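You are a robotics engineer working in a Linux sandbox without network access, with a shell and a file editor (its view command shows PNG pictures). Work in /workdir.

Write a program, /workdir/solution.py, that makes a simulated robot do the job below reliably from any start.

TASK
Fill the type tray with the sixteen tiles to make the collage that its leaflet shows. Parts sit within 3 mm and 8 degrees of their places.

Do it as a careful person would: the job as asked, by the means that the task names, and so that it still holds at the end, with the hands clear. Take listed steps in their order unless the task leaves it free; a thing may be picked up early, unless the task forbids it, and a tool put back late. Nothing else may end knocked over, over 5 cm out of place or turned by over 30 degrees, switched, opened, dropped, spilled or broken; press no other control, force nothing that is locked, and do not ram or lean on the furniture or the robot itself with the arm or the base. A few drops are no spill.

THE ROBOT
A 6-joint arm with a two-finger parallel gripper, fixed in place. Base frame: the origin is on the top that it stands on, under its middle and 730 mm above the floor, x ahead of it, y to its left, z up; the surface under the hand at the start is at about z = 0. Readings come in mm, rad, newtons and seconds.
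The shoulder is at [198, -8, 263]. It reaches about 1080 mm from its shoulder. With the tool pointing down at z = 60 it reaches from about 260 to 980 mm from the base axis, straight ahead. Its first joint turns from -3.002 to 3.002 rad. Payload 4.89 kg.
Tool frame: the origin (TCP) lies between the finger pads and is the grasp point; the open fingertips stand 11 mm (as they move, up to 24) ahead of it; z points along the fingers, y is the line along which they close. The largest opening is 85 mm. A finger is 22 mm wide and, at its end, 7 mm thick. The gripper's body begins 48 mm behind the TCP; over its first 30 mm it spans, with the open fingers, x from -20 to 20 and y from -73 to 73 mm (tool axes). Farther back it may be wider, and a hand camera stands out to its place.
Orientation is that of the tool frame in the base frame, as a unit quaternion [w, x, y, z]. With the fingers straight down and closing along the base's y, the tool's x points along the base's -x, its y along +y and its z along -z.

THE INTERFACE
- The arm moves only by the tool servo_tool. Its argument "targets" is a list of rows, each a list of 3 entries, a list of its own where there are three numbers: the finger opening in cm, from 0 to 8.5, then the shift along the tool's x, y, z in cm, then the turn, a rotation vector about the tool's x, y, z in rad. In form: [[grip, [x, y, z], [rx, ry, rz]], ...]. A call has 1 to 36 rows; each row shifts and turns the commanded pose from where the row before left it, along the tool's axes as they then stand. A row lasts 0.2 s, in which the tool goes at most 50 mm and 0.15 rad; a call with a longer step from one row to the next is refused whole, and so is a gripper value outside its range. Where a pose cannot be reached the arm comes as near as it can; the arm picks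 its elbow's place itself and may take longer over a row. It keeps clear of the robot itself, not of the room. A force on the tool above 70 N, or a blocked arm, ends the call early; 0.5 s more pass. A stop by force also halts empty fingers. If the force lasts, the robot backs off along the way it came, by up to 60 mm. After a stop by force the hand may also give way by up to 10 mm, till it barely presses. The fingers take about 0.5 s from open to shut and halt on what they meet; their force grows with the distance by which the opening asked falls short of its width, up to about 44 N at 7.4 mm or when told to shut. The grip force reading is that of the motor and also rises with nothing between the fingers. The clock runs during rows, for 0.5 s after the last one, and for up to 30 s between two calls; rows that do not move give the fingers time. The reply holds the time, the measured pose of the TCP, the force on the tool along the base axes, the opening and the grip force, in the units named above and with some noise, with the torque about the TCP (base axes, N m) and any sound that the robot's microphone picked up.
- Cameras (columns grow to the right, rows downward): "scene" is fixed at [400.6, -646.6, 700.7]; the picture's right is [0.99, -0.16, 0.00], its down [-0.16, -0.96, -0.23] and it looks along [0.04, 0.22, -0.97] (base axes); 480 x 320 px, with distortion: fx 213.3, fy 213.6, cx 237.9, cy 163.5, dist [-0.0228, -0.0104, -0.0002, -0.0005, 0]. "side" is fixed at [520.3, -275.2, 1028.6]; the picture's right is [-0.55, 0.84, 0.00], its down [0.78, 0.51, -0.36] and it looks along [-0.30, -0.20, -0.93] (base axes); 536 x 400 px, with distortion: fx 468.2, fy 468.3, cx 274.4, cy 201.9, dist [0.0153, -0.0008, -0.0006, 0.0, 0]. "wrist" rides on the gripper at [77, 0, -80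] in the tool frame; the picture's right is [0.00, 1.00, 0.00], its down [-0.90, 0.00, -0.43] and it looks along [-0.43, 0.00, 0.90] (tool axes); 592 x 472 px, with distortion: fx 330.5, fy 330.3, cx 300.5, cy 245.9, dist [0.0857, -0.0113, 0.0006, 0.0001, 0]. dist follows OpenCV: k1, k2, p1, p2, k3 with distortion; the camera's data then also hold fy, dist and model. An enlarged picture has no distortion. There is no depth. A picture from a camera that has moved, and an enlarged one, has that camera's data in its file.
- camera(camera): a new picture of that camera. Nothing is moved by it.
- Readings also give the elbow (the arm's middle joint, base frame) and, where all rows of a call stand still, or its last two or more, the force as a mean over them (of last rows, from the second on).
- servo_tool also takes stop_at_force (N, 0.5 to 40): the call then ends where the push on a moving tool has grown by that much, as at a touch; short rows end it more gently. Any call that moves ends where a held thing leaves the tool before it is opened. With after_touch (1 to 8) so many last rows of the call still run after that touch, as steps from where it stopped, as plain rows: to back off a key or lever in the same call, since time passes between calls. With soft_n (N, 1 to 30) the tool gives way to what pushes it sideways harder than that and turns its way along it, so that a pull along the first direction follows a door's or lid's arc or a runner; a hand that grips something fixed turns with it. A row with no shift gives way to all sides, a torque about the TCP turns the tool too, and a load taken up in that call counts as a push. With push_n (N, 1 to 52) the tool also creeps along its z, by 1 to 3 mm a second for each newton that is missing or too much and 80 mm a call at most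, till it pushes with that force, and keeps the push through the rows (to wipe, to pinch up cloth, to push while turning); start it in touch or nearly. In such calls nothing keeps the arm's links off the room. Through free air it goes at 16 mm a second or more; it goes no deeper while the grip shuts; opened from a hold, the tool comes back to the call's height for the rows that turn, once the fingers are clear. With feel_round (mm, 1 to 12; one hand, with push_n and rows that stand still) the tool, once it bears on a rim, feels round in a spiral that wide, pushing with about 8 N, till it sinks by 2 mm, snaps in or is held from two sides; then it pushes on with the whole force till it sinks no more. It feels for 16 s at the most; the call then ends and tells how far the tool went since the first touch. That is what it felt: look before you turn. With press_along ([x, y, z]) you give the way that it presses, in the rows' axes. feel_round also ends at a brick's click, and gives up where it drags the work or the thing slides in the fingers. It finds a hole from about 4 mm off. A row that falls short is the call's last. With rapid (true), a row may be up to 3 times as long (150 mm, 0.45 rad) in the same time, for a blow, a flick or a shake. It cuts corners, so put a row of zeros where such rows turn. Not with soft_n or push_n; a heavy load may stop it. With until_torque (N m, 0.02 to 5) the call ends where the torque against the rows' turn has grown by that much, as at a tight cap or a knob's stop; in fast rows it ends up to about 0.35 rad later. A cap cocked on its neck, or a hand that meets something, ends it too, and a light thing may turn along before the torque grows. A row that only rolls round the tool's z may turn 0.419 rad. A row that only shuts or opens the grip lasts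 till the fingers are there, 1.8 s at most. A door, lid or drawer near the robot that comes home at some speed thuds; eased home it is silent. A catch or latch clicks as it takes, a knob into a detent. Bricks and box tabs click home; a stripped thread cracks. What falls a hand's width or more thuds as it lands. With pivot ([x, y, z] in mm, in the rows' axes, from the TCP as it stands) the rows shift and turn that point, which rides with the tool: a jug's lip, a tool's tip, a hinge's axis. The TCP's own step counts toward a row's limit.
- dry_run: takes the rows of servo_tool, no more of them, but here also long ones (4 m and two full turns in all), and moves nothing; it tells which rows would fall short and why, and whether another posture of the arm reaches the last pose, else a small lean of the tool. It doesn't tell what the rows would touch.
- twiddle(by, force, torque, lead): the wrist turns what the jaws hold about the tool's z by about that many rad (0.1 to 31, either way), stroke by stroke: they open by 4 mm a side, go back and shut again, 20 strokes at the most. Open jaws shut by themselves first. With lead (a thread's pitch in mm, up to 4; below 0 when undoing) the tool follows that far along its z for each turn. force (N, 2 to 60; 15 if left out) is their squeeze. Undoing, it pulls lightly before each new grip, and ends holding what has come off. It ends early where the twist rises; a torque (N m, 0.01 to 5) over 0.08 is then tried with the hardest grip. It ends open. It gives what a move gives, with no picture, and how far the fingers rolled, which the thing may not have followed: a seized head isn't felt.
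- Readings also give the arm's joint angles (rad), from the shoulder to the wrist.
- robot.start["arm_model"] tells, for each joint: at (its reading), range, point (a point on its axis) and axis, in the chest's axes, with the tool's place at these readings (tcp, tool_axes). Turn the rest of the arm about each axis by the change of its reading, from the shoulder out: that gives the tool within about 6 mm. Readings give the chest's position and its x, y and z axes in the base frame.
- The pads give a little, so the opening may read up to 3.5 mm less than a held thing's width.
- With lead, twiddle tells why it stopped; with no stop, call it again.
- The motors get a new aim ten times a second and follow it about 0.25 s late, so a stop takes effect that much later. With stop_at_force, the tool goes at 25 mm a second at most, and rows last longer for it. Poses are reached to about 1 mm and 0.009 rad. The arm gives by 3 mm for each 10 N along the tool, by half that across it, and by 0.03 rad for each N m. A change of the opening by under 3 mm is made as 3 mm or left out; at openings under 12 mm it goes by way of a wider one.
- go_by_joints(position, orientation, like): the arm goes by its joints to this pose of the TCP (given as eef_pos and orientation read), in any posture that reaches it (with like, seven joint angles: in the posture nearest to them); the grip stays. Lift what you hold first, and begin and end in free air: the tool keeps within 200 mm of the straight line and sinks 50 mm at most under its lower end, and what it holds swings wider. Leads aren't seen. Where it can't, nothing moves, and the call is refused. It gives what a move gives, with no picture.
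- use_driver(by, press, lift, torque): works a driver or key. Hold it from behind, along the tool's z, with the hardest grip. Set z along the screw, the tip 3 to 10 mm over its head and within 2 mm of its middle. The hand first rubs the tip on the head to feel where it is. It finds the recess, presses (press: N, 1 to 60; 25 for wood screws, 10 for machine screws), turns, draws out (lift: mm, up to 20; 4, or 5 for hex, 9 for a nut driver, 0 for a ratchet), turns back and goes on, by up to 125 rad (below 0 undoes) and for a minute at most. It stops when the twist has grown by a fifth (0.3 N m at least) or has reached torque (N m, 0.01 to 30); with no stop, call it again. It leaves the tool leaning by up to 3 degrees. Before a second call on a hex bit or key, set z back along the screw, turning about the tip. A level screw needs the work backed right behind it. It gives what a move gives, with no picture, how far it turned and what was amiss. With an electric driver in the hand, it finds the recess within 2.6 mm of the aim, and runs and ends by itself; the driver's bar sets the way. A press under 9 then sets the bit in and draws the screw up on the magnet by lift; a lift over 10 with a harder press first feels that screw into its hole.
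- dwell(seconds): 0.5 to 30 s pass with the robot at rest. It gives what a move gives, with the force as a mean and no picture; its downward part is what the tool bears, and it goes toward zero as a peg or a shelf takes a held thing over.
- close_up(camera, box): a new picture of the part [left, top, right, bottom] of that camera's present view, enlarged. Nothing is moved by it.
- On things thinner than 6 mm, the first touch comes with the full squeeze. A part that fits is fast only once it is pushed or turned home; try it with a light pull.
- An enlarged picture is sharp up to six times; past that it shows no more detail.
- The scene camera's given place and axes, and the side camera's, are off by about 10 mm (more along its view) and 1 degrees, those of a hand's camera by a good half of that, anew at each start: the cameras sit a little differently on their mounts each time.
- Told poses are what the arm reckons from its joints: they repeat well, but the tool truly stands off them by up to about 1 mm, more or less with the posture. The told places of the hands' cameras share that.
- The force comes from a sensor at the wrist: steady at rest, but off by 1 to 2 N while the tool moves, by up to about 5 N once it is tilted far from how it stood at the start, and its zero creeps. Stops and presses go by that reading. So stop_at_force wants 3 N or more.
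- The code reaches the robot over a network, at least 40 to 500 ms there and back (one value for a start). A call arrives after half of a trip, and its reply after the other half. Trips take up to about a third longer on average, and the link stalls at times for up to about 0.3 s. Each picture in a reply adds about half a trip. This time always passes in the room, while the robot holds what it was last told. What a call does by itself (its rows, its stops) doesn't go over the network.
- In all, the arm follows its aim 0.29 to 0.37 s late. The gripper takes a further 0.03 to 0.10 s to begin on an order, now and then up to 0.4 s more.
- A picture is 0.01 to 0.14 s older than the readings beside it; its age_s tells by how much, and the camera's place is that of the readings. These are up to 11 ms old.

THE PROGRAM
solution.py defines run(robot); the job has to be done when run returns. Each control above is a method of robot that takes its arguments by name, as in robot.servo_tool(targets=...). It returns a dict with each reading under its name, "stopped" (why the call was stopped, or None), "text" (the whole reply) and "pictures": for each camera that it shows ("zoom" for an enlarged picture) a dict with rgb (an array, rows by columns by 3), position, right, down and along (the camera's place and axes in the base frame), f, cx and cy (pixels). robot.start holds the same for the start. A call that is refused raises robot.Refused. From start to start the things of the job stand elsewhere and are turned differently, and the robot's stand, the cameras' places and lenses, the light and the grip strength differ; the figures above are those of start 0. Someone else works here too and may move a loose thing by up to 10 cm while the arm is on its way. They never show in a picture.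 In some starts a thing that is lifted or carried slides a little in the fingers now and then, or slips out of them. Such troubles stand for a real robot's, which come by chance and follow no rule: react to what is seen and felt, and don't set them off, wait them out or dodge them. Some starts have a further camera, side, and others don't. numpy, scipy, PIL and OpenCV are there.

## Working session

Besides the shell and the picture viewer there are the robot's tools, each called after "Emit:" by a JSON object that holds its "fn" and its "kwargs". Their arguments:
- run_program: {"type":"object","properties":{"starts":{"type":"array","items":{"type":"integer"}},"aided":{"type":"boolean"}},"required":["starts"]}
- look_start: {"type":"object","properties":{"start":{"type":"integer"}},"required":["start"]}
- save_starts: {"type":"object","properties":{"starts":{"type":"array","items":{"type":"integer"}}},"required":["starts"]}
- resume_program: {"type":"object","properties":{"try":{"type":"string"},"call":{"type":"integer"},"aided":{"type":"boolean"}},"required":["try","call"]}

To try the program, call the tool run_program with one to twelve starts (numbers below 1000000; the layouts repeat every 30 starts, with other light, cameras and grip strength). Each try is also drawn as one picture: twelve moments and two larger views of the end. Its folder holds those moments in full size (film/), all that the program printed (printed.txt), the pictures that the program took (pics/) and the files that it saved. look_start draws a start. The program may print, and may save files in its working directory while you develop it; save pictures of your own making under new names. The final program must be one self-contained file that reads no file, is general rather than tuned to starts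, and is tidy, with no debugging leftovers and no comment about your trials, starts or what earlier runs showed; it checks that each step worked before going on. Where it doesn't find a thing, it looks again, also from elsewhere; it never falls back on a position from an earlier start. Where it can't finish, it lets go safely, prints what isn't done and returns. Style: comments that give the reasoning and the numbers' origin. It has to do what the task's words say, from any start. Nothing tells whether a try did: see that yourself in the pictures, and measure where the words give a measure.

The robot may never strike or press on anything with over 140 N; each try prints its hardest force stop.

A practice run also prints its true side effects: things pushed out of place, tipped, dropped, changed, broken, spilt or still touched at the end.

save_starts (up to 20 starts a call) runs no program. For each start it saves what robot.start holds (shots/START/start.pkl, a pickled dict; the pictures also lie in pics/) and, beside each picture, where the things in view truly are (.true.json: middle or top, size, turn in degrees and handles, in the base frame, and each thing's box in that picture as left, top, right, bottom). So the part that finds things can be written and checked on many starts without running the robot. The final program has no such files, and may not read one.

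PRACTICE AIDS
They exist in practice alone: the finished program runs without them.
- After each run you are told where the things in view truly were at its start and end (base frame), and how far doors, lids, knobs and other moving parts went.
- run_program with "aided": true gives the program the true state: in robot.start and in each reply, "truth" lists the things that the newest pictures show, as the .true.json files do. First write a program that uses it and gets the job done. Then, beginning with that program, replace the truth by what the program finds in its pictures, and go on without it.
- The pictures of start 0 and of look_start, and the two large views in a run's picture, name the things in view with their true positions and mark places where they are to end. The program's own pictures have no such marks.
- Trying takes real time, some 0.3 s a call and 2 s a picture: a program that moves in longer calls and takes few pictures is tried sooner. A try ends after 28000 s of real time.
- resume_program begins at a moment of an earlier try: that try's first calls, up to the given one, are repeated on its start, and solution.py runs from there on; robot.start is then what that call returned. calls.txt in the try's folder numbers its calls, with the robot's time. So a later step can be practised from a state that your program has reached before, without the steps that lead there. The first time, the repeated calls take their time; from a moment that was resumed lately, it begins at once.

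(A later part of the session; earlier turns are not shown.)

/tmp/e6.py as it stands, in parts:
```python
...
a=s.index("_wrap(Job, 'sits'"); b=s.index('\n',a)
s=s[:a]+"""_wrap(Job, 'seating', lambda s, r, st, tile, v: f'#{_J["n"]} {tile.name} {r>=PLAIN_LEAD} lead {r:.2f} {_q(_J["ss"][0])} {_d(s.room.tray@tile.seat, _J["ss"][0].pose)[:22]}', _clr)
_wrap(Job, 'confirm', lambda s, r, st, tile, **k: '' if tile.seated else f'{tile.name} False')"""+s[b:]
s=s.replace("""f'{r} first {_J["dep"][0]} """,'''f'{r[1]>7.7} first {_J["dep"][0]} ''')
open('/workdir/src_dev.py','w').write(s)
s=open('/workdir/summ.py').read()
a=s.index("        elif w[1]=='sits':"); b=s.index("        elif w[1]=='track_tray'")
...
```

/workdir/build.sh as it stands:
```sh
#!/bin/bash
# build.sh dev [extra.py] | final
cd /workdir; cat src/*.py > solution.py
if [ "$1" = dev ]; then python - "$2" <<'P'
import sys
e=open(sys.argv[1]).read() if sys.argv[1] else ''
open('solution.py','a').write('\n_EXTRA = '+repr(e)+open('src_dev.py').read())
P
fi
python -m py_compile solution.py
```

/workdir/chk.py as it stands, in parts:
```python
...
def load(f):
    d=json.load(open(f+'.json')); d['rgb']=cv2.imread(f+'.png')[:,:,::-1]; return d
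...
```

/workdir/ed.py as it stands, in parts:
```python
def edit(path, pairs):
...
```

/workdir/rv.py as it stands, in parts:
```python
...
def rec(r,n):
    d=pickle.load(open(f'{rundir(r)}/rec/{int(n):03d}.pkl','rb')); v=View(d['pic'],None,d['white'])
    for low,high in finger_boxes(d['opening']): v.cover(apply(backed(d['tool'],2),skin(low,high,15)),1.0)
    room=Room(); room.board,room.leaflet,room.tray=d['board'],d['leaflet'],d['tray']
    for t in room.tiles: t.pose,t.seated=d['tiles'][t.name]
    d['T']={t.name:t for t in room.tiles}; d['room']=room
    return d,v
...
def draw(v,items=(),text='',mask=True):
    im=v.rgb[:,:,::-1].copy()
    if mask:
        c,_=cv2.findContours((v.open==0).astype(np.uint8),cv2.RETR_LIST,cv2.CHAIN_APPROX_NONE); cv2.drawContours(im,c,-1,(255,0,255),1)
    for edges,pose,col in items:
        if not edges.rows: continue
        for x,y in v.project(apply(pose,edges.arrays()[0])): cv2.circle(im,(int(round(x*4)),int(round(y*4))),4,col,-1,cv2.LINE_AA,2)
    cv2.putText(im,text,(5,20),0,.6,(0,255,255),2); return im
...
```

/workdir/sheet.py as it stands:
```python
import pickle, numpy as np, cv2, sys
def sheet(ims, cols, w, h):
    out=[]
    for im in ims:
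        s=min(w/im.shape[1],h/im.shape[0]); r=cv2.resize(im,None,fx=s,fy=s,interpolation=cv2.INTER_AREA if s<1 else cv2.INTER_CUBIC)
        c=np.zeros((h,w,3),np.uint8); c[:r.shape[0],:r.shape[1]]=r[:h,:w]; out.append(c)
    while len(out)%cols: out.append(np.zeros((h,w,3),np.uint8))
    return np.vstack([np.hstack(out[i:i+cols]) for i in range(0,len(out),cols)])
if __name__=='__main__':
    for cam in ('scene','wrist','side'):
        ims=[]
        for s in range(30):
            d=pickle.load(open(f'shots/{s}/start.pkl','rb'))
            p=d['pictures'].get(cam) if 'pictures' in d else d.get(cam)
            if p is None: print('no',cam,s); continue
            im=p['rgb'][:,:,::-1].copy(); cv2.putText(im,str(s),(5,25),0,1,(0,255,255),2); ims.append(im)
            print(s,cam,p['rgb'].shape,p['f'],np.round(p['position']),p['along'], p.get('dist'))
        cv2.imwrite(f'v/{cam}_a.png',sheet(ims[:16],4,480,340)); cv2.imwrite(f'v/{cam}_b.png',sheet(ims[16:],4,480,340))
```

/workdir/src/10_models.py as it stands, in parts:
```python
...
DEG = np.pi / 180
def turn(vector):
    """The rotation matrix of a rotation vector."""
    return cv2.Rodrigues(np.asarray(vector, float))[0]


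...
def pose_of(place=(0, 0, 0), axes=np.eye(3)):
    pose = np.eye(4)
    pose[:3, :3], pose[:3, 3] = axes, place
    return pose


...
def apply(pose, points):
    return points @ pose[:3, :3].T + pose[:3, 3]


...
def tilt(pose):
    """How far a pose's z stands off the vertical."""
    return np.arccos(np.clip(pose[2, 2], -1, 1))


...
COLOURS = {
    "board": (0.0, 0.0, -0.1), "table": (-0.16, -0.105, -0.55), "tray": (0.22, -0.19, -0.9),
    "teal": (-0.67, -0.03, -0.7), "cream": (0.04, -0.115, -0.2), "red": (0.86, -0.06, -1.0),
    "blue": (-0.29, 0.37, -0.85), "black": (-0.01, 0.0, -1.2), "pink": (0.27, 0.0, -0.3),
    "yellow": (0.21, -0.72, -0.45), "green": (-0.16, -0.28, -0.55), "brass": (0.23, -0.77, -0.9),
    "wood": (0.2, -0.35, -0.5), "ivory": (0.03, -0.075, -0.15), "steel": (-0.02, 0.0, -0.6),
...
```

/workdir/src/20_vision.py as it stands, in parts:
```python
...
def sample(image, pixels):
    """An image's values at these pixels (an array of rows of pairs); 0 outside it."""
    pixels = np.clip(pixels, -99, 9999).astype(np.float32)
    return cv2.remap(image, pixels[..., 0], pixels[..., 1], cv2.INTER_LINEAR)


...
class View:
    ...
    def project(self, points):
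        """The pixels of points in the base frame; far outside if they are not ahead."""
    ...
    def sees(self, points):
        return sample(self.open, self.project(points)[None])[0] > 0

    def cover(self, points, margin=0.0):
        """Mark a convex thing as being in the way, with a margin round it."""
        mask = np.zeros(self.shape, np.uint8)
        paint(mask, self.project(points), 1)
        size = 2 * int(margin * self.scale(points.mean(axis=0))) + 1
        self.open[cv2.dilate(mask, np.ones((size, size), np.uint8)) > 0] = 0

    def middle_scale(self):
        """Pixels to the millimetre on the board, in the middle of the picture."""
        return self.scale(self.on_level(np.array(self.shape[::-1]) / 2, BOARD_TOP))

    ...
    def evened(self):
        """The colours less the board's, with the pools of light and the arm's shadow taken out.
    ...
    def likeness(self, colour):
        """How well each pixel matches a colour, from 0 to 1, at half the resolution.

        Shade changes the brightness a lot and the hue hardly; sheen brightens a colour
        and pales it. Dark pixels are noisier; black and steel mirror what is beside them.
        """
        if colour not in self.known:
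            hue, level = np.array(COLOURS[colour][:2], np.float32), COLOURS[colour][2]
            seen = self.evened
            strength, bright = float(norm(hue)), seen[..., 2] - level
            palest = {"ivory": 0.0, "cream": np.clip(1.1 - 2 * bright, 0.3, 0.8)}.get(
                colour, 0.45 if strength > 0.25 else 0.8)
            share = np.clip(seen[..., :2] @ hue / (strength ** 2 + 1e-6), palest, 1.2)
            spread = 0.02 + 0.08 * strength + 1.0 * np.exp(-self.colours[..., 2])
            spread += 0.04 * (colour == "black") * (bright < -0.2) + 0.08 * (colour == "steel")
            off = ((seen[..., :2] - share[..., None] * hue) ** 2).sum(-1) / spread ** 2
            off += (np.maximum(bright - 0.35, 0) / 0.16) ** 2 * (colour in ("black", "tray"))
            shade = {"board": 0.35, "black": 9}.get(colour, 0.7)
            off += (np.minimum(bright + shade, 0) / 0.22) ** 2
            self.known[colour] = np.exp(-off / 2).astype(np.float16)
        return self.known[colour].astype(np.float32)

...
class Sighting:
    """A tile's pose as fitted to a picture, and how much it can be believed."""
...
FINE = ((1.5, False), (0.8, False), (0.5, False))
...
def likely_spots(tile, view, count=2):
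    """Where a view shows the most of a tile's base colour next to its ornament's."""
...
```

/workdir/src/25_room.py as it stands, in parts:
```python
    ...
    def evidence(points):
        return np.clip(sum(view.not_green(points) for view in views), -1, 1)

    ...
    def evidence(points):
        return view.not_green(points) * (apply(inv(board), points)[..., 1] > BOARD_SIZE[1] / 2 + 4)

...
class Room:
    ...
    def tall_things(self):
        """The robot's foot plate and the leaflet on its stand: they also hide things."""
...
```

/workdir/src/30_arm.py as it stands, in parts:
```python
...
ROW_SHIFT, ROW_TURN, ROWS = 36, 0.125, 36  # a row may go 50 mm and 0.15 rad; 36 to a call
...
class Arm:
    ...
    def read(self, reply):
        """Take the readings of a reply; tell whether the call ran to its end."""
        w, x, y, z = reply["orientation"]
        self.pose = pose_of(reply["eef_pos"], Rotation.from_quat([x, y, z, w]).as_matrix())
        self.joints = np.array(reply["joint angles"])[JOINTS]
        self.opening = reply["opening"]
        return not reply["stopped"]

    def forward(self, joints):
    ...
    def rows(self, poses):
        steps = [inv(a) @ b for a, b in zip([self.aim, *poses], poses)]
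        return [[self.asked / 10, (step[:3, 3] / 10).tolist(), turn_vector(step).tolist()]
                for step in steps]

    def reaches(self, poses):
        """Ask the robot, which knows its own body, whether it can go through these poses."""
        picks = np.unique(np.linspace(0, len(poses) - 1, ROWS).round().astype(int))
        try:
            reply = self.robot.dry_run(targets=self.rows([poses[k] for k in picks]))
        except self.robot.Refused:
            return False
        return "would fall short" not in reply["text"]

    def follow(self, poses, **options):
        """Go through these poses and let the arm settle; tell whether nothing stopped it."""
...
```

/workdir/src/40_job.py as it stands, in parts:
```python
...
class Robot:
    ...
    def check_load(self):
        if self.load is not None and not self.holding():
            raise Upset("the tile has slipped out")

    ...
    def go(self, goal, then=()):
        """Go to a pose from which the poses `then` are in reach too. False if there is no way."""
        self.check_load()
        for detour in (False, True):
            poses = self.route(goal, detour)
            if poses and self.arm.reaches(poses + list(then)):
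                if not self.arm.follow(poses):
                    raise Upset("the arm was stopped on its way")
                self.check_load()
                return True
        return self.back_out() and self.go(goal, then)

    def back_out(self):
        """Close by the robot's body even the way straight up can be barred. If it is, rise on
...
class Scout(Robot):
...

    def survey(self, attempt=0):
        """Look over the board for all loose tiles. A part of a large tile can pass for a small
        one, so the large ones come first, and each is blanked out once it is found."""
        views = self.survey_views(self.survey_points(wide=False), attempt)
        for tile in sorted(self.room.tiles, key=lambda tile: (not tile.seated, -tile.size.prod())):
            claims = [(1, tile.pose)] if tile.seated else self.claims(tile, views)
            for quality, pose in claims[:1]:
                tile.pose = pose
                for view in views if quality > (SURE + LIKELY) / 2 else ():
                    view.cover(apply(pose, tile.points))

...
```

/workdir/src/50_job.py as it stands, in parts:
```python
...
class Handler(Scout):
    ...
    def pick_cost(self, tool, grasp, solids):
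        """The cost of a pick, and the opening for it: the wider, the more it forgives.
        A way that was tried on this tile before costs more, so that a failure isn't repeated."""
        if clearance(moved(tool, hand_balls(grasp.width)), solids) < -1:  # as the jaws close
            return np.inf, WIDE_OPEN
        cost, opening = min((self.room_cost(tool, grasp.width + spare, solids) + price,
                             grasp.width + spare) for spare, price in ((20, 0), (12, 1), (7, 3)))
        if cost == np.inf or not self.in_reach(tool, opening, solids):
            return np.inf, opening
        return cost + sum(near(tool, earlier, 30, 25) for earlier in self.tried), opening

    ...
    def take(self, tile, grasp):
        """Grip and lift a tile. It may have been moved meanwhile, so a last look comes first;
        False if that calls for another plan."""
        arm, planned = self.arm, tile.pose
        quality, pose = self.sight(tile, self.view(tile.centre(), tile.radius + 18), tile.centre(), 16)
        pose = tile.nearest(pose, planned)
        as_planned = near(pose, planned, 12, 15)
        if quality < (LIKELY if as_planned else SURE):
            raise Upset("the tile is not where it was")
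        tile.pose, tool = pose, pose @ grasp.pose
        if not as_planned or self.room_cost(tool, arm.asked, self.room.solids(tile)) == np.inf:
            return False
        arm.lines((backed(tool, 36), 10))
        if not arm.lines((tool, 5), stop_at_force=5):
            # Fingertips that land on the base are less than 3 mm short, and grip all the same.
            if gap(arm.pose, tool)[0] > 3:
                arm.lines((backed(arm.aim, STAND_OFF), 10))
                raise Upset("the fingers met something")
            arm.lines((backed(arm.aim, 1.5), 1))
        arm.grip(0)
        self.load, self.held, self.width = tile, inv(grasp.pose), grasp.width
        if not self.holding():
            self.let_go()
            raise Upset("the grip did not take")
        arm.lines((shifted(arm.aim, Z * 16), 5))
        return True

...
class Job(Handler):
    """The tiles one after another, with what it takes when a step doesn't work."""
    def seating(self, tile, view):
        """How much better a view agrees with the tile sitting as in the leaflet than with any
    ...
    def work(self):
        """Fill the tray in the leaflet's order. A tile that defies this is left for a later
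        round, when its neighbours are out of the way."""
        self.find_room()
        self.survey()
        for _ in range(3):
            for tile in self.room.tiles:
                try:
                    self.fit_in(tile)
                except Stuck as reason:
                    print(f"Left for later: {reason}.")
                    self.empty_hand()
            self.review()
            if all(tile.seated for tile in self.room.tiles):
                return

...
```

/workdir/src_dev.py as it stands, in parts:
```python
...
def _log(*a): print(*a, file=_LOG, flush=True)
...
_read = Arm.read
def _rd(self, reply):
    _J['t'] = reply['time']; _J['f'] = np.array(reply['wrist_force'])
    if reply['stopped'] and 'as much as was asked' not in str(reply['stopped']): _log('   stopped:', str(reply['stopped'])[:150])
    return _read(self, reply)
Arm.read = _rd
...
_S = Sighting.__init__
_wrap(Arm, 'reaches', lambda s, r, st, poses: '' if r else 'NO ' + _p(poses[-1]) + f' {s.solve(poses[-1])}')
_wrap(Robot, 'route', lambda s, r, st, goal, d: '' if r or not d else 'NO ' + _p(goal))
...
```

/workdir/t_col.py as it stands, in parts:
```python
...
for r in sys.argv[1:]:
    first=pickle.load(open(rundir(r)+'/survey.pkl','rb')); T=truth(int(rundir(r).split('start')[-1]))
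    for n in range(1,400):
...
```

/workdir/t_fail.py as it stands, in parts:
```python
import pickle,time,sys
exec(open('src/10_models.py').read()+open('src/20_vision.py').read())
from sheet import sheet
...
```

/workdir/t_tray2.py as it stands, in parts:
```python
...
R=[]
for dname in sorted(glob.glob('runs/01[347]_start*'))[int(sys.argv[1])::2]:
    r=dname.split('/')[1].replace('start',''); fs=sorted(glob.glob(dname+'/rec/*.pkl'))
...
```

Emit:
{"fn": "resume_program", "kwargs": {"try": "017_start28", "call": 127}}

```text
start 28: the program ran to its end; ended at 209 s after 3 calls; force stops 0; side effects: none; picture: runs/018_start28/film.png
truly, at the start (base frame, mm): type tray middle [264.0, -471.0, 25.0], turned -80.0 degrees; teal cog tile middle [110.0, -630.0, 14.0], turned -113.0 degrees; cream cork tile middle [120.0, -790.0, 23.0], turned 133.0 degrees; red domino tile middle [339.0, -816.0, 25.0], turned -169.0 degrees; blue thimble tile middle [114.0, -521.0, 17.0], turned -155.0 degrees; black star tile middle [413.0, -712.0, 26.0], turned -79.0 degrees; pink knob tile middle [371.0, -652.0, 28.0], turned 125.0 degrees; yellow bobbin tile middle [343.0, -150.0, 27.0], turned -90.0 degrees; black finial tile middle [190.0, -298.0, 32.0], turned -1.0 degrees; green reel tile middle [334.0, -221.0, 30.0], turned -169.0 degrees; cream die tile middle [427.0, -521.0, 27.0], turned 51.0 degrees; teal nut tile middle [267.0, -150.0, 26.0], turned -90.0 degrees; blue domino tile middle [118.0, -321.0, 13.0], turned -84.0 degrees; red thimble tile middle [403.0, -581.0, 29.0], turned 165.0 degrees; cream cog tile middle [268.0, -674.0, 26.0], turned -87.0 degrees; yellow knob tile middle [481.0, -162.0, 24.0], turned -111.0 degrees
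truly, at the end (base frame, mm): type tray middle [264.0, -471.0, 25.0], turned -80.0 degrees; teal cog tile middle [110.0, -630.0, 14.0], turned -113.0 degrees; cream cork tile middle [120.0, -790.0, 23.0], turned 133.0 degrees; red domino tile middle [222.0, -258.0, 32.0], turned 92.0 degrees; blue thimble tile middle [321.0, -510.0, 43.0], turned 100.0 degrees; black star tile middle [328.0, -550.0, 40.0], turned -80.0 degrees; pink knob tile middle [371.0, -652.0, 28.0], turned 125.0 degrees; yellow bobbin tile middle [343.0, -150.0, 27.0], turned -90.0 degrees; black finial tile middle [190.0, -298.0, 32.0], turned -1.0 degrees; green reel tile middle [334.0, -221.0, 30.0], turned -169.0 degrees; cream die tile middle [427.0, -521.0, 27.0], turned 51.0 degrees; teal nut tile middle [267.0, -150.0, 26.0], turned -90.0 degrees; blue domino tile middle [118.0, -321.0, 13.0], turned -84.0 degrees; red thimble tile middle [403.0, -581.0, 29.0], turned 165.0 degrees; cream cog tile middle [268.0, -674.0, 26.0], turned -87.0 degrees; yellow knob tile middle [481.0, -162.0, 24.0], turned -111.0 degrees
{'eef_pos': [221.9, -247.4, 95.6], 'orientation': [0.038, 0.694, 0.717, -0.043], 'opening': 40.1, 'joint angles': [-1.443, -0.019, 0.0, 2.775, 2.868, 1.59, 0.093]}
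would fall short: row 1 (row 1: the arm would meet the robot's body; short by 20.0 mm and 0.0 rad; no clear posture reaches the last pose from here; it does with the tool turned by [0.0, 0.262, -0.035] rad about the base axes)
would fall short: row 5, 6, 7, 8 (row 5: the arm would meet the robot's body; short by 4.0 mm and 0.0 rad; no clear posture reaches the last pose from here; it does with the tool turned by [0.0, 0.262, -0.035] rad about the base axes)
None time: 209.1
eef_pos: [222.0, -249.9, 77.4]
orientation: [0.038, 0.694, 0.717, -0.043]
wrist_force: [0.2, -0.4, 1.0]
ft_torque: [0.07, 0.06, 0.03]
opening: 40.1
gripper_force: 0.1
joint angles: [-1.447, 0.101, 0.0, 2.786, 2.998, 1.59, 0.091]
elbow: [71.9, -41.9, 686.1]
out of reach, approached as far as the arm can: row 5 (row 5: the arm would meet the robot's body; short by 4.0 mm and 0.0 rad)
joints allow a turn about the tool's z of: [0.0, -3.142]
chest position: [-0.1, 0.0, 263.0]
chest axes: [[1.0, 0.0, 0.0], [0.0, 1.0, 0.0], [0.0, 0.0, 1.0]]
real 1s cpu 1s robot 207s pics None
```

```bash
cd /workdir; python - <<'E'
from rv import *
ims=[]
for n in range(10,18):
    d,v=rec('17_28',n); im=draw(v,text=f"{n} {d['who']}")
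    x,y=v.project(np.array([190,-298,25.])); cv2.circle(im,(int(x),int(y)),30,(0,0,255),1); ims.append(im)
    print(n,[(round(float(s),3),p.round()) for s,p in likely_spots(d['T']['black finial'],v)])
cv2.imwrite('v/a.png',sheet(ims,4,444,357))
E
sed -n 20,47p runs/017_start28/log.txt | cut -c1-120
```

```text
10 []
11 []
12 []
13 []
14 [(0.07, array([ 414., -712.,   26.])), (0.008, array([ 430., -739.,   26.]))]
15 [(0.026, array([ 413., -706.,   26.])), (0.01, array([ 427., -686.,   26.]))]
16 [(0.005, array([ 345., -438.,   26.]))]
17 []
41 find_room board [305.0 -450.0 12.0 y-89.8 t0.0] leaflet [12.5 188.6 -12.0 y1.5 t0.0] tray [273.0 -468.8 36.5 y-80.1 t
70 sight #17 red domino q 0.81 [338.7 -815.7 12.0 y11.2 t0.0] (first)
70 sight #17 blue domino q 0.67 [117.3 -320.9 0.0 y96.0 t0.0] (first)
70 sight #17 pink bobbin q 0.75 [416.6 -331.5 12.0 y159.3 t0.0] (first)
70 sight #17 black star q 0.65 [412.9 -711.2 12.0 y-78.8 t0.0] (first)
70 sight #17 teal cog q 0.52 [111.9 -626.9 8.2 y64.1 t17.3] (first)
70 sight #17 teal cog q 0.65 [109.7 -629.4 -0.0 y67.2 t0.0] (first)
70 sight #17 cream cog q 0.65 [267.7 -673.6 12.0 y3.0 t0.0] (first)
70 sight #17 yellow bobbin q 0.66 [343.3 -149.8 12.0 y90.1 t0.0] (first)
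70 sight #17 blue thimble q 0.75 [113.4 -520.6 0.0 y24.6 t0.0] (first)
70 sight #17 cream cork q 0.70 [124.3 -789.5 7.8 y133.1 t17.7] (first)
70 sight #17 yellow knob q 0.72 [474.2 -162.6 10.5 y68.4 t26.4] (first)
70 sight #17 red thimble q 0.57 [402.5 -580.8 12.0 y165.0 t0.0] (first)
70 sight #17 red thimble q 0.03 [397.0 -577.0 45.1 y74.4 t2.2] (first)
70 sight #17 red thimble q 0.03 [546.0 -575.5 19.2 y-151.1 t97.3] (first)
70 sight #17 red thimble q 0.00 [557.8 -365.7 5.2 y31.0 t21.1] (first)
70 sight #17 red thimble q 0.00 [557.0 -453.1 13.0 y83.4 t58.0] (first)
70 sight #17 teal nut q 0.42 [266.9 -150.5 12.0 y90.5 t0.0] (first)
70 sight #17 teal nut q 0.60 [267.3 -149.8 12.0 y90.3 t0.0] (first)
70 sight #17 teal nut q 0.44 [266.9 -150.5 12.0 y90.5 t0.0] (first)
70 sight #17 teal nut q 0.60 [267.3 -149.8 12.0 y90.3 t0.0] (first)
70 sight #17 green reel q 0.30 [334.3 -221.0 12.0 y10.7 t0.0] (first)
70 sight #17 green reel q 0.63 [333.3 -220.2 12.0 y10.4 t0.0] (first)
70 sight #17 black finial q 0.00 [335.5 -451.9 18.3 y0.1 t23.9] (first)
70 sight #17 pink knob q 0.56 [370.6 -651.8 12.0 y34.8 t0.0] (first)
70 sight #17 pink knob q 0.64 [370.7 -651.3 12.0 y35.0 t0.0] (first)
70 sight #17 cream die q 0.61 [427.3 -519.8 12.0 y50.9 t0.0] (first)
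70 survey missing ['black finial']
```

View /workdir/v/a.png

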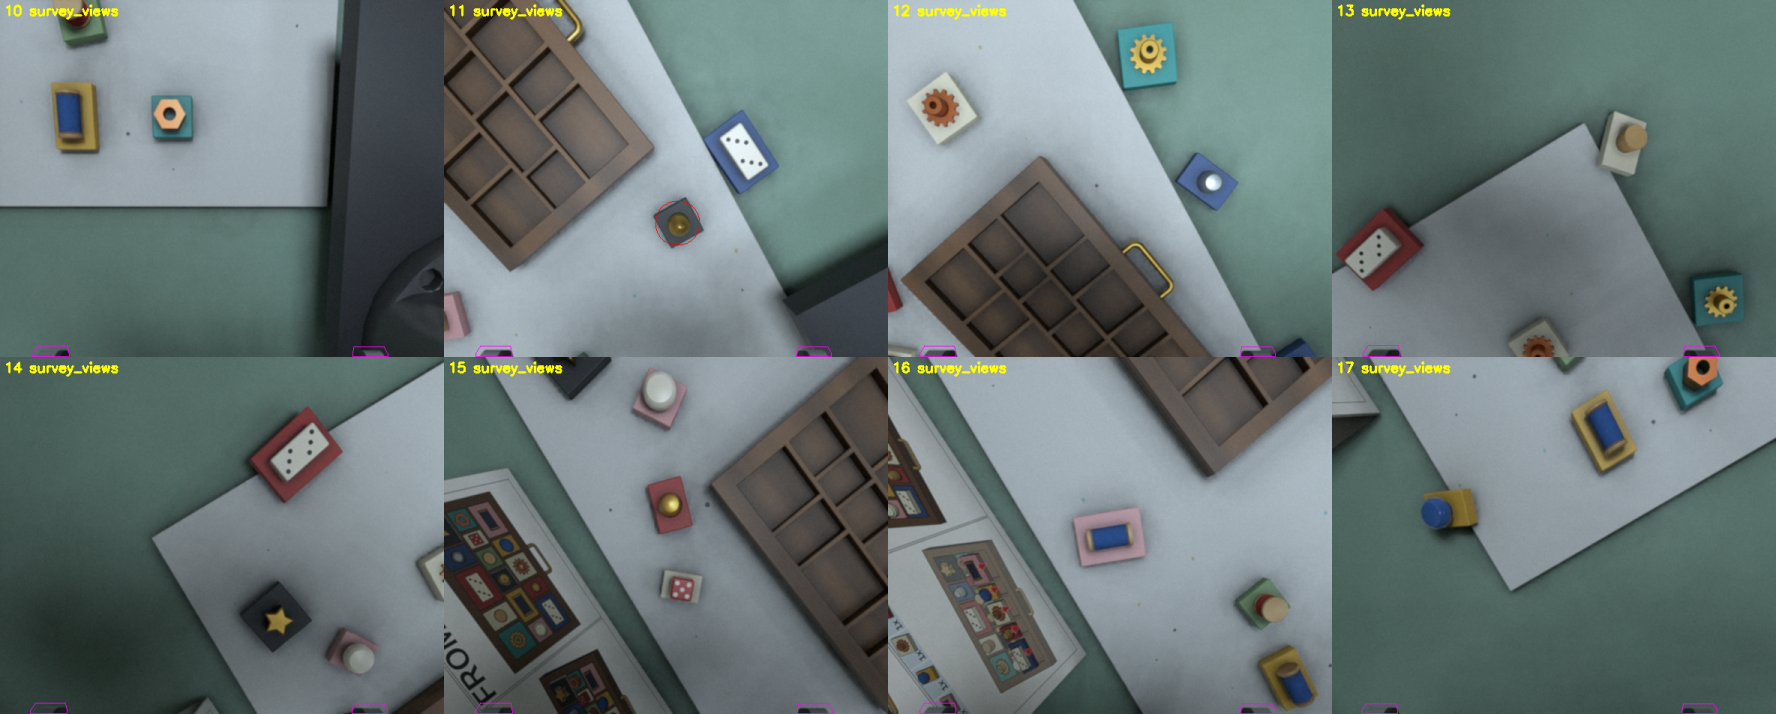

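```bash
cd /workdir; python - <<'E'
from rv import *
d,v=rec('17_28',11); t=d['T']['black finial']; P=pose_of((189.6,-297.7,12),turn(Z*89*DEG))
pts=apply(P,np.array([(x,y,12) for x,y in [(-12,-12),(12,12),(-12,12),(12,-12),(0,13),(13,0),(-13,0),(0,-13)]],float))
px=(v.project(pts)[None]-.5)/2
print(sample(v.evened,px)[0]); print(sample(v.colours,px)[0]-v.white)
for c in('black','board','table','tray'): print(c,sample(v.likeness(c),px)[0])
s=Sighting(t,v,P,FINE); print(s.quality,s.support,s.base,s.top)
E
grep -h "survey missing" runs/01[347]*/log.txt | cut -d' ' -f2- | sort | uniq -c; cat t_survey.py
```

```text
[[-0.02  0.02 -0.86]
 [-0.02  0.03 -0.83]
 [ 0.    0.04 -0.82]
 [-0.02  0.03 -0.87]
 [-0.02  0.03 -0.85]
 [-0.02  0.03 -0.93]
 [-0.02  0.04 -0.82]
 [-0.03  0.03 -0.91]]
[[-0.02  0.02 -0.69]
 [-0.02  0.03 -0.69]
 [ 0.    0.04 -0.64]
 [-0.02  0.03 -0.73]
 [-0.02  0.03 -0.69]
 [-0.02  0.03 -0.78]
 [-0.02  0.04 -0.65]
 [-0.03  0.03 -0.75]]
black [0.76 0.59 0.5  0.54 0.62 0.58 0.51 0.54]
board [0.12 0.11 0.13 0.07 0.1  0.05 0.1  0.05]
table [0.01 0.   0.   0.   0.   0.   0.   0.01]
tray [0.02 0.01 0.02 0.01 0.01 0.01 0.01 0.01]
0.6274357090975737 0.8915877382152668 0.4952338134963936 0.8782504775429488
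      1 survey missing ['black finial']
      1 survey missing ['cream cog']
     25 survey missing []
from rv import *
def truth(start):
    T={}
    for f in glob.glob(f'/workdir/shots/{start%30}/pics/*.true.json'):
        for t in json.load(open(f))['things']: T[t['name'].replace(' tile','')]=t
    return T
def bbc(t,pose):
    return apply(pose,(t.points.min(0)+t.points.max(0))/2)
def first_views(r):
    views=[]; n=1
    while True:
        d,v=rec(r,n); n+=1
        if d['cur']: break
        if d['who'].startswith('survey_view'):
            for p in d['room'].tall_things(): v.cover(p[p[:,2]>40])
            views.append(v); room=d['room']
    return views,room
if __name__=='__main__':
  for r in sys.argv[1:]:
    start=int(rundir(r).split('start')[-1]); T=truth(start); views,room=first_views(r)
    J=Scout.__new__(Scout); J.room=room; J.load=None; claims=[]; f=J.sight
    def g(tile,*a):
        q,p=f(tile,*a); claims.append((tile,q,p)); return q,p
    J.sight=g; J.survey_views=lambda *a:views; t0=time.time(); J.survey(); good=[];bad=[];out=[]
    for t,q,p in claims:
        if t.name in T: (good if norm(bbc(t,p)-T[t.name]['centre'])<15 else bad).append((round(q,2),t.name))
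    for t in room.tiles:
        if t.pose is None: out.append(f'MISSING {t.name}')
        elif t.name in T:
            e=bbc(t,t.pose)-T[t.name]['centre']; dt=tilt(t.pose)/DEG-T[t.name]['tilt']
            if norm(e)>4 or abs(dt)>8: out.append(f"{t.name} {e.round(0)} tilt {tilt(t.pose)/DEG:.0f}/{T[t.name]['tilt']}")
    best={}
    for q,n_ in good: best[n_]=max(q,best.get(n_,0))
    print(r,f'{time.time()-t0:.0f}s worst good',sorted((float(q),n_) for n_,q in best.items())[:3],'top bad',[(float(q),n_) for q,n_ in sorted(bad)[-2:]],out)
```

```bash
cd /workdir; python -c "
import pickle; s=pickle.load(open('shots/3/start.pkl','rb')); print(s.keys(), s['stopped'], s['text'][:200])"
cat > /tmp/e.py <<'E'
exec(open('/workdir/ed.py').read())
edit('src/10_models.py',[('"black": (-0.01, 0.0, -1.2)','"black": (-0.01, 0.0, -1.13)')])
edit('src/20_vision.py',[('(bright < -0.2)','(bright < -0.27)')])
edit('src/30_arm.py',[('        return not reply["stopped"]\n','        return not reply["stopped"] and "out of reach" not in reply["text"]\n'),
(('    def reaches(','        except self.robot.Refused'),'''    def reaches(self, poses, then=()):
        """Ask the robot, which knows its own body, whether it can follow these poses, which
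        are thinned out to fit one call, and go on to each of the poses `then`."""
        picks = np.unique(np.linspace(0, len(poses) - 1, ROWS - len(then)).round().astype(int))
        try:
            reply = self.robot.dry_run(targets=self.rows([*(poses[k] for k in picks), *then]))
''')])
edit('src/40_job.py',[(('            if poses and self.arm.reaches(poses + list(then))','        return self.back_out()'),'''            if poses and self.arm.reaches(poses, then):
                arrived = self.arm.follow(poses)
                self.check_load()
                return arrived
'''),('"""Go to a pose from which the poses `then` are in reach too. False if there is no way."""','"""Go to a pose from which the poses `then` are in reach too; tell whether that worked."""')])
edit('src/50_job.py',[('return cost + sum(near','return cost + 2 * sum(near'),('the fingers met something','the fingers did not get there'),
("""        self.survey()
        for _ in range(3):""","""        for attempt in range(3):  # a tile that isn't known of would be in danger from the hand
            self.survey(attempt)
            if all(tile.pose is not None for tile in self.room.tiles):
                break
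        for _ in range(3):""")])
edit('src/40_job.py',[("def survey(self, attempt=0):","def survey(self, attempt):")])
edit('src_dev.py',[("lambda s, r, st, poses: '' if r else","lambda s, r, st, poses, then=(): '' if r else"),
("    return _read(self, reply)","    if 'out of reach' in reply['text']: _log('   stopped: short', reply['text'].split('out of reach')[1][:150].split(chr(10))[0])\n    return _read(self, reply)")])
edit('t_survey.py',[("J.survey();","J.survey(0);")])
E
python /tmp/e.py; ./build.sh dev; export OMP_NUM_THREADS=1; (python t_survey.py 17_28 17_15 17_23 17_24 17_25 17_26 17_27 17_29 14_22 & python t_survey.py 14_13 14_14 14_16 14_17 14_18 14_19 14_21 13_3 13_4; wait) | cut -c1-260
```

```text
dict_keys(['stopped', 'text', 'time', 'eef_pos', 'orientation', 'wrist_force', 'ft_torque', 'opening', 'gripper_force', 'joint angles', 'elbow', 'chest position', 'chest axes', 'pictures', 'arm_model']) None time: 0.0
eef_pos: [-91.0, -770.5, 274.4]
orientation: [0.0, -0.001, 1.0, 0.0]
wrist_force: [0.0, 0.0, 0.0]
ft_torque: [0.0, 0.0, 0.0]
opening: 85.3
gripper_force: 0.1
joint angles: [-1.936, 0.74, 0.0
17_28 22s worst good [(0.57, 'red thimble'), (0.58, 'black star'), (0.6, 'teal nut')] top bad [(0.13, 'black star'), (0.14, 'black finial')] ['MISSING black finial']
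17_15 13s worst good [(0.63, 'black finial'), (0.64, 'yellow knob'), (0.67, 'blue thimble')] top bad [] []
17_23 13s worst good [(0.64, 'cream cork'), (0.66, 'teal nut'), (0.67, 'cream die')] top bad [] []
17_24 17s worst good [(0.54, 'cream die'), (0.64, 'yellow knob'), (0.68, 'teal cog')] top bad [(0.16, 'yellow bobbin'), (0.3, 'blue domino')] ['cream cog [-1. -1. -9.] tilt 7/0']
17_25 17s worst good [(0.36, 'teal nut'), (0.52, 'cream cog'), (0.62, 'black finial')] top bad [(0.01, 'black finial'), (0.3, 'cream cog')] []
17_26 17s worst good [(0.43, 'cream cog'), (0.51, 'teal cog'), (0.57, 'cream die')] top bad [(0.19, 'cream cog'), (0.26, 'cream cog')] ['cream cog [ 5. -1. 13.] tilt 32/0']
17_27 19s worst good [(0.6, 'cream die'), (0.66, 'black star'), (0.68, 'yellow bobbin')] top bad [(0.36, 'blue domino'), (0.41, 'blue domino')] ['teal cog [-0. -1. -8.] tilt 8/0', 'blue domino [ 122. -425.   13.] tilt 119/0']
17_29 13s worst good [(0.69, 'pink knob'), (0.7, 'cream die'), (0.71, 'blue domino')] top bad [] []
14_22 14s worst good [(0.46, 'teal cog'), (0.48, 'black star'), (0.63, 'yellow bobbin')] top bad [(0.09, 'teal cog'), (0.12, 'black star')] []
14_13 20s worst good [(0.45, 'blue thimble'), (0.54, 'cream die'), (0.63, 'pink knob')] top bad [(0.15, 'cream die'), (0.17, 'blue thimble')] []
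14_14 22s worst good [(0.46, 'red domino'), (0.52, 'black finial'), (0.55, 'pink knob')] top bad [(0.22, 'red domino'), (0.29, 'pink knob')] ['cream cog [-1.  0.  4.] tilt 9/0']
14_16 12s worst good [(0.66, 'teal nut'), (0.71, 'yellow knob'), (0.74, 'cream die')] top bad [] []
14_17 19s worst good [(0.4, 'black star'), (0.57, 'cream cog'), (0.61, 'cream die')] top bad [(0.17, 'yellow bobbin'), (0.2, 'cream cog')] ['black star [ 0. -1.  5.] tilt 12/0', 'cream cog [-1. -0.  4.] tilt 10/0']
14_18 16s worst good [(0.61, 'cream die'), (0.61, 'teal cog'), (0.66, 'black star')] top bad [(0.02, 'teal cog'), (0.1, 'teal cog')] []
14_19 17s worst good [(0.55, 'black finial'), (0.55, 'yellow knob'), (0.58, 'cream die')] top bad [(0.16, 'cream die'), (0.25, 'black finial')] ['cream cog [0. 3. 9.] tilt 23/0']
14_21 19s worst good [(0.47, 'green reel'), (0.63, 'pink knob'), (0.64, 'black finial')] top bad [] ['cream cog [0. 0. 4.] tilt 9/0']
13_3 23s worst good [(0.55, 'cream cork'), (0.56, 'black star'), (0.58, 'black finial')] top bad [(0.14, 'black star'), (0.14, 'cream cork')] ['cream cog [-0.  2.  4.] tilt 10/0']
13_4 11s worst good [(0.46, 'teal nut'), (0.6, 'cream die'), (0.67, 'black finial')] top bad [] []
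```

```bash
cd /workdir; python - <<'E'
from rv import *
d,v=rec('17_28',11); t=d['T']['black finial']
e=v.evidence('black'); b=v.evidence('brass'); print(likely_spots(t,v))
x,y=(v.project(np.array([190,-298,25.]))/2).astype(int)
f=lambda a:cv2.resize(np.dstack([(np.clip(a,-1,1)*127+128).astype(np.uint8)]*3)[y-30:y+30,x-30:x+30],(420,420),interpolation=0)
cv2.imwrite('v/a.png',np.hstack([cv2.resize(v.rgb[2*y-60:2*y+60,2*x-60:2*x+60,::-1],(420,420)),f(e),f(b),f(v.evened[...,2]+.5)]))
for p in d['room'].tall_things(): v.cover(p[p[:,2]>40])
print(v.open[2*y,2*x], v.middle_scale())
E
```

```text
[]
1 1.6146153317580434
```

View /workdir/v/a.png

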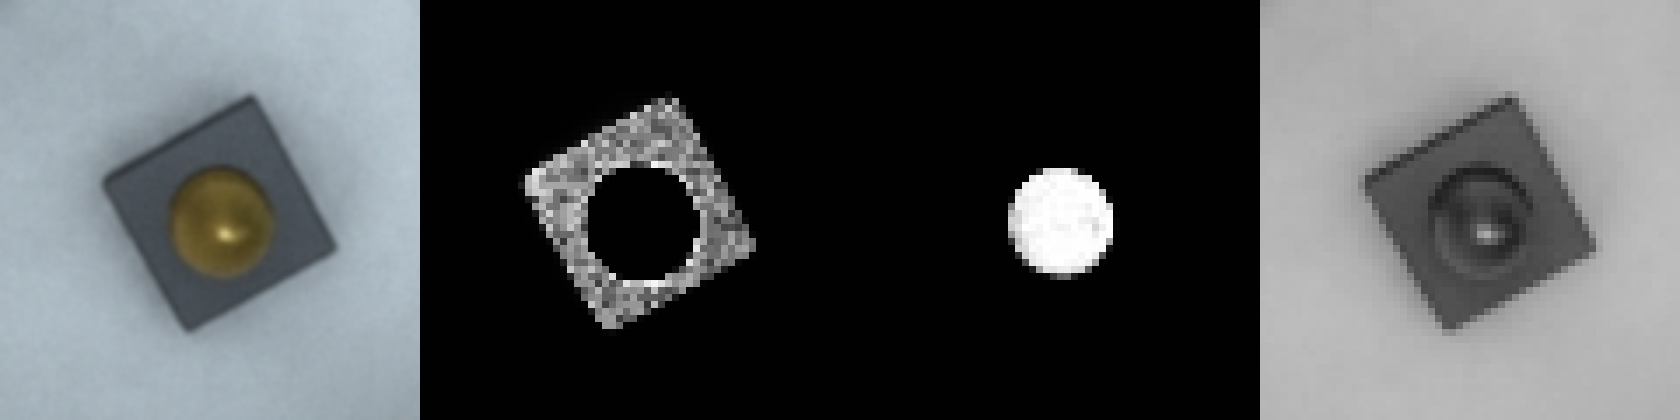

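```bash
cd /workdir; python - <<'E'
from rv import *
rows=[]
for dname in sorted(glob.glob('runs/01[347]_start*')):
    r=dname.split('/')[1].replace('start','')
    if not os.path.exists(dname+'/survey.pkl'): continue
    S=pickle.load(open(dname+'/survey.pkl','rb'))
    for n in range(9,19):
        d,v=rec(r,n)
        if d['who']!='survey_views': continue
        for name in('black finial','black star'):
            P=S[name]
            if P is None or tilt(P)>.1: continue
            h=d['T'][name].size[0]/2-3
            pts=apply(P,np.array([(x,y,12) for x in(-h,h) for y in(-h,h)]+[(0,h,12),(0,-h,12),(h,0,12),(-h,0,12)],float))
            if not v.sees(pts).all(): continue
            px=(v.project(pts)[None]-.5)/2
            rows.append([*np.median(sample(v.evened,px)[0],axis=0),np.median(sample(v.colours,px)[0][:,2]),np.median(sample(v.evidence('black'),px))])
A=np.array(rows); print(len(A)); print(np.percentile(A,(0,5,25,50,75,95,100),axis=0)); print(A[np.argsort(A[:,4])[:12]])
E
```

```text
51
[[-0.03 -0.01 -1.25  3.42 -0.04]
 [-0.02 -0.   -1.21  3.58  0.16]
 [-0.01  0.01 -1.13  3.89  0.31]
 [-0.01  0.02 -1.05  4.16  0.45]
 [-0.01  0.03 -0.93  4.32  0.65]
 [ 0.    0.03 -0.86  4.52  0.75]
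 [ 0.01  0.04 -0.84  4.6   0.78]]
[[-0.01  0.04 -0.92  4.52 -0.04]
 [-0.01  0.03 -0.97  4.21  0.07]
 [-0.01  0.03 -0.92  4.56  0.12]
 [-0.01  0.02 -1.11  4.16  0.2 ]
 [-0.01  0.03 -0.84  4.45  0.22]
 [-0.01  0.03 -0.89  4.51  0.24]
 [-0.01  0.03 -0.9   4.25  0.25]
 [-0.02  0.03 -1.25  3.84  0.26]
 [-0.01  0.03 -0.93  4.45  0.29]
 [-0.01  0.03 -1.11  4.33  0.29]
 [-0.01  0.03 -0.91  4.18  0.3 ]
 [-0.01  0.03 -1.05  4.6   0.3 ]]
```

```bash
cd /workdir; cat t_sits.py t_load.py; cat > t_black.py <<'E'
from rv import *
import re
out={}
for hue in (0.0,0.02):
  COLOURS['black']=(-0.01,hue,-1.13); A=[];B=[];C=[]
  for dname in sorted(glob.glob('runs/01[47]_start*'))[int(sys.argv[1])::2]:
    r=dname.split('/')[1].replace('start','')
    for l in open(dname+'/log.txt'):
        m=re.match(r'\d+ seating #(\d+) (black \w+)',l)
        if m:
            d,v=rec(r,m[1]); J=Job.__new__(Job); J.room=d['room']; A.append(J.seating(d['T'][m[2]],v))
        m=re.match(r'\d+ measure_load #(\d+)',l)
        if m:
            d,v=rec(r,m[1])
            if d['load'].startswith('black'):
                s=Sighting(d['T'][d['load']],v,d['tool']@rec(r,int(m[1])+1)[0]['held'],FINE); B.append(s.quality)
  print(hue,'lead',np.percentile(A,(0,5,25,50,75)),'load',np.percentile(B,(0,5,25,50)))
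E
export OMP_NUM_THREADS=1; (python t_black.py 0 & python t_black.py 1; wait)
```

```text
# t_sits.py RUN:n:tile_name ...: the seated model (green), cropped round the tile
from rv import *
ims=[]
for a in sys.argv[1:]:
    r,n,name=a.split(':'); name=name.replace('_',' ')
    d,v=rec(r,n); t=d['T'][name]; seat=d['tray']@t.seat
    s=Sighting(t.sunk(),v,seat,FINE,SEATED); c=v.project(t.centre(seat)); R=int(v.scale(t.centre(seat))*(t.radius+8)); k=220/R
    im=cv2.warpAffine(v.rgb[:,:,::-1].copy(),np.array([[k,0,220-k*c[0]],[0,k,220-k*c[1]]]),(440,440),flags=cv2.INTER_CUBIC)
    for x,y in (v.project(apply(s.pose,tile_edges(t.sunk(),v,s.pose).arrays()[0]))-c)*k+220: cv2.circle(im,(int(x*4),int(y*4)),5,(0,255,0),-1,cv2.LINE_AA,2)
    cv2.putText(im,f'{a} q{s.quality:.2f} s{s.support:.2f}',(5,20),0,.6,(0,255,255),2); ims.append(im)
cv2.imwrite('v/a.png',sheet(ims,min(4,len(ims)),440,440))
# t_load.py RUN:n ...: expected pose (red) and the pose that was taken (green)
from rv import *
ims=[]
for a in sys.argv[1:]:
    r,n=a.split(':'); d,v=rec(r,n); t=d['T'][d['load']]; E=d['tool']@d['held']; P=d['tool']@rec(r,int(n)+1)[0]['held']
    s0=Sighting(t,v,P,FINE[2:],[1e4]*3+[1e8]*3); s1=Sighting(t,v,E,FINE[2:],[1e4]*3+[1e8]*3)
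    v.rgb=(255*(v.rgb/255.)**.7).astype(np.uint8)
    im=draw(v,[(tile_edges(t,v,P),P,(0,255,0)),(tile_edges(t,v,E),E,(0,0,255))],f'{a} taken {s0.support:.2f} expected {s1.support:.2f}',mask=True); ims.append(im); print(a,dd(E,P))
cv2.imwrite('v/a.png',sheet(ims,3,592,476))
0.0 lead [-0.07  0.06  0.09  0.14  0.18] load [0.4  0.44 0.6  0.64]
0.02 lead [-0.07  0.06  0.1   0.14  0.18] load [0.36 0.41 0.6  0.63]
0.0 lead [-0.07  0.04  0.1   0.13  0.17] load [0.48 0.55 0.61 0.65]
0.02 lead [-0.07  0.05  0.1   0.14  0.19] load [0.47 0.53 0.59 0.64]
```

```bash
cd /workdir; sed -i 's/"black": (-0.01, 0.0, -1.13)/"black": (-0.01, 0.013, -1.13)/' src/10_models.py; OMP_NUM_THREADS=1 python t_survey.py 17_28 17_27 | cut -c1-250; ls runs/017_start15 runs/017_start15/film; cat runs/017_start15/printed.txt; ./build.sh dev
```

```text
17_28 13s worst good [(0.57, 'red thimble'), (0.6, 'teal nut'), (0.61, 'cream die')] top bad [(0.0, 'red thimble'), (0.03, 'red thimble')] []
17_27 13s worst good [(0.6, 'cream die'), (0.68, 'yellow bobbin'), (0.71, 'black star')] top bad [(0.36, 'blue domino'), (0.41, 'blue domino')] ['teal cog [-0. -1. -8.] tilt 8/0', 'blue domino [ 122. -425.   13.] tilt 119/0']
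runs/017_start15:
calls.txt
err.txt
film
film.png
log.txt
pics
printed.txt
rec
solution.py
survey.pkl

runs/017_start15/film:
00_0s.png
01_28s.png
02_66s.png
03_102s.png
04_134s.png
05_190s.png
06_241s.png
07_344s.png
08_428s.png
09_535s.png
10_745s.png
11_813s.png
All sixteen tiles sit in the tray.
real 805s cpu 70s robot 813s pics 117
```

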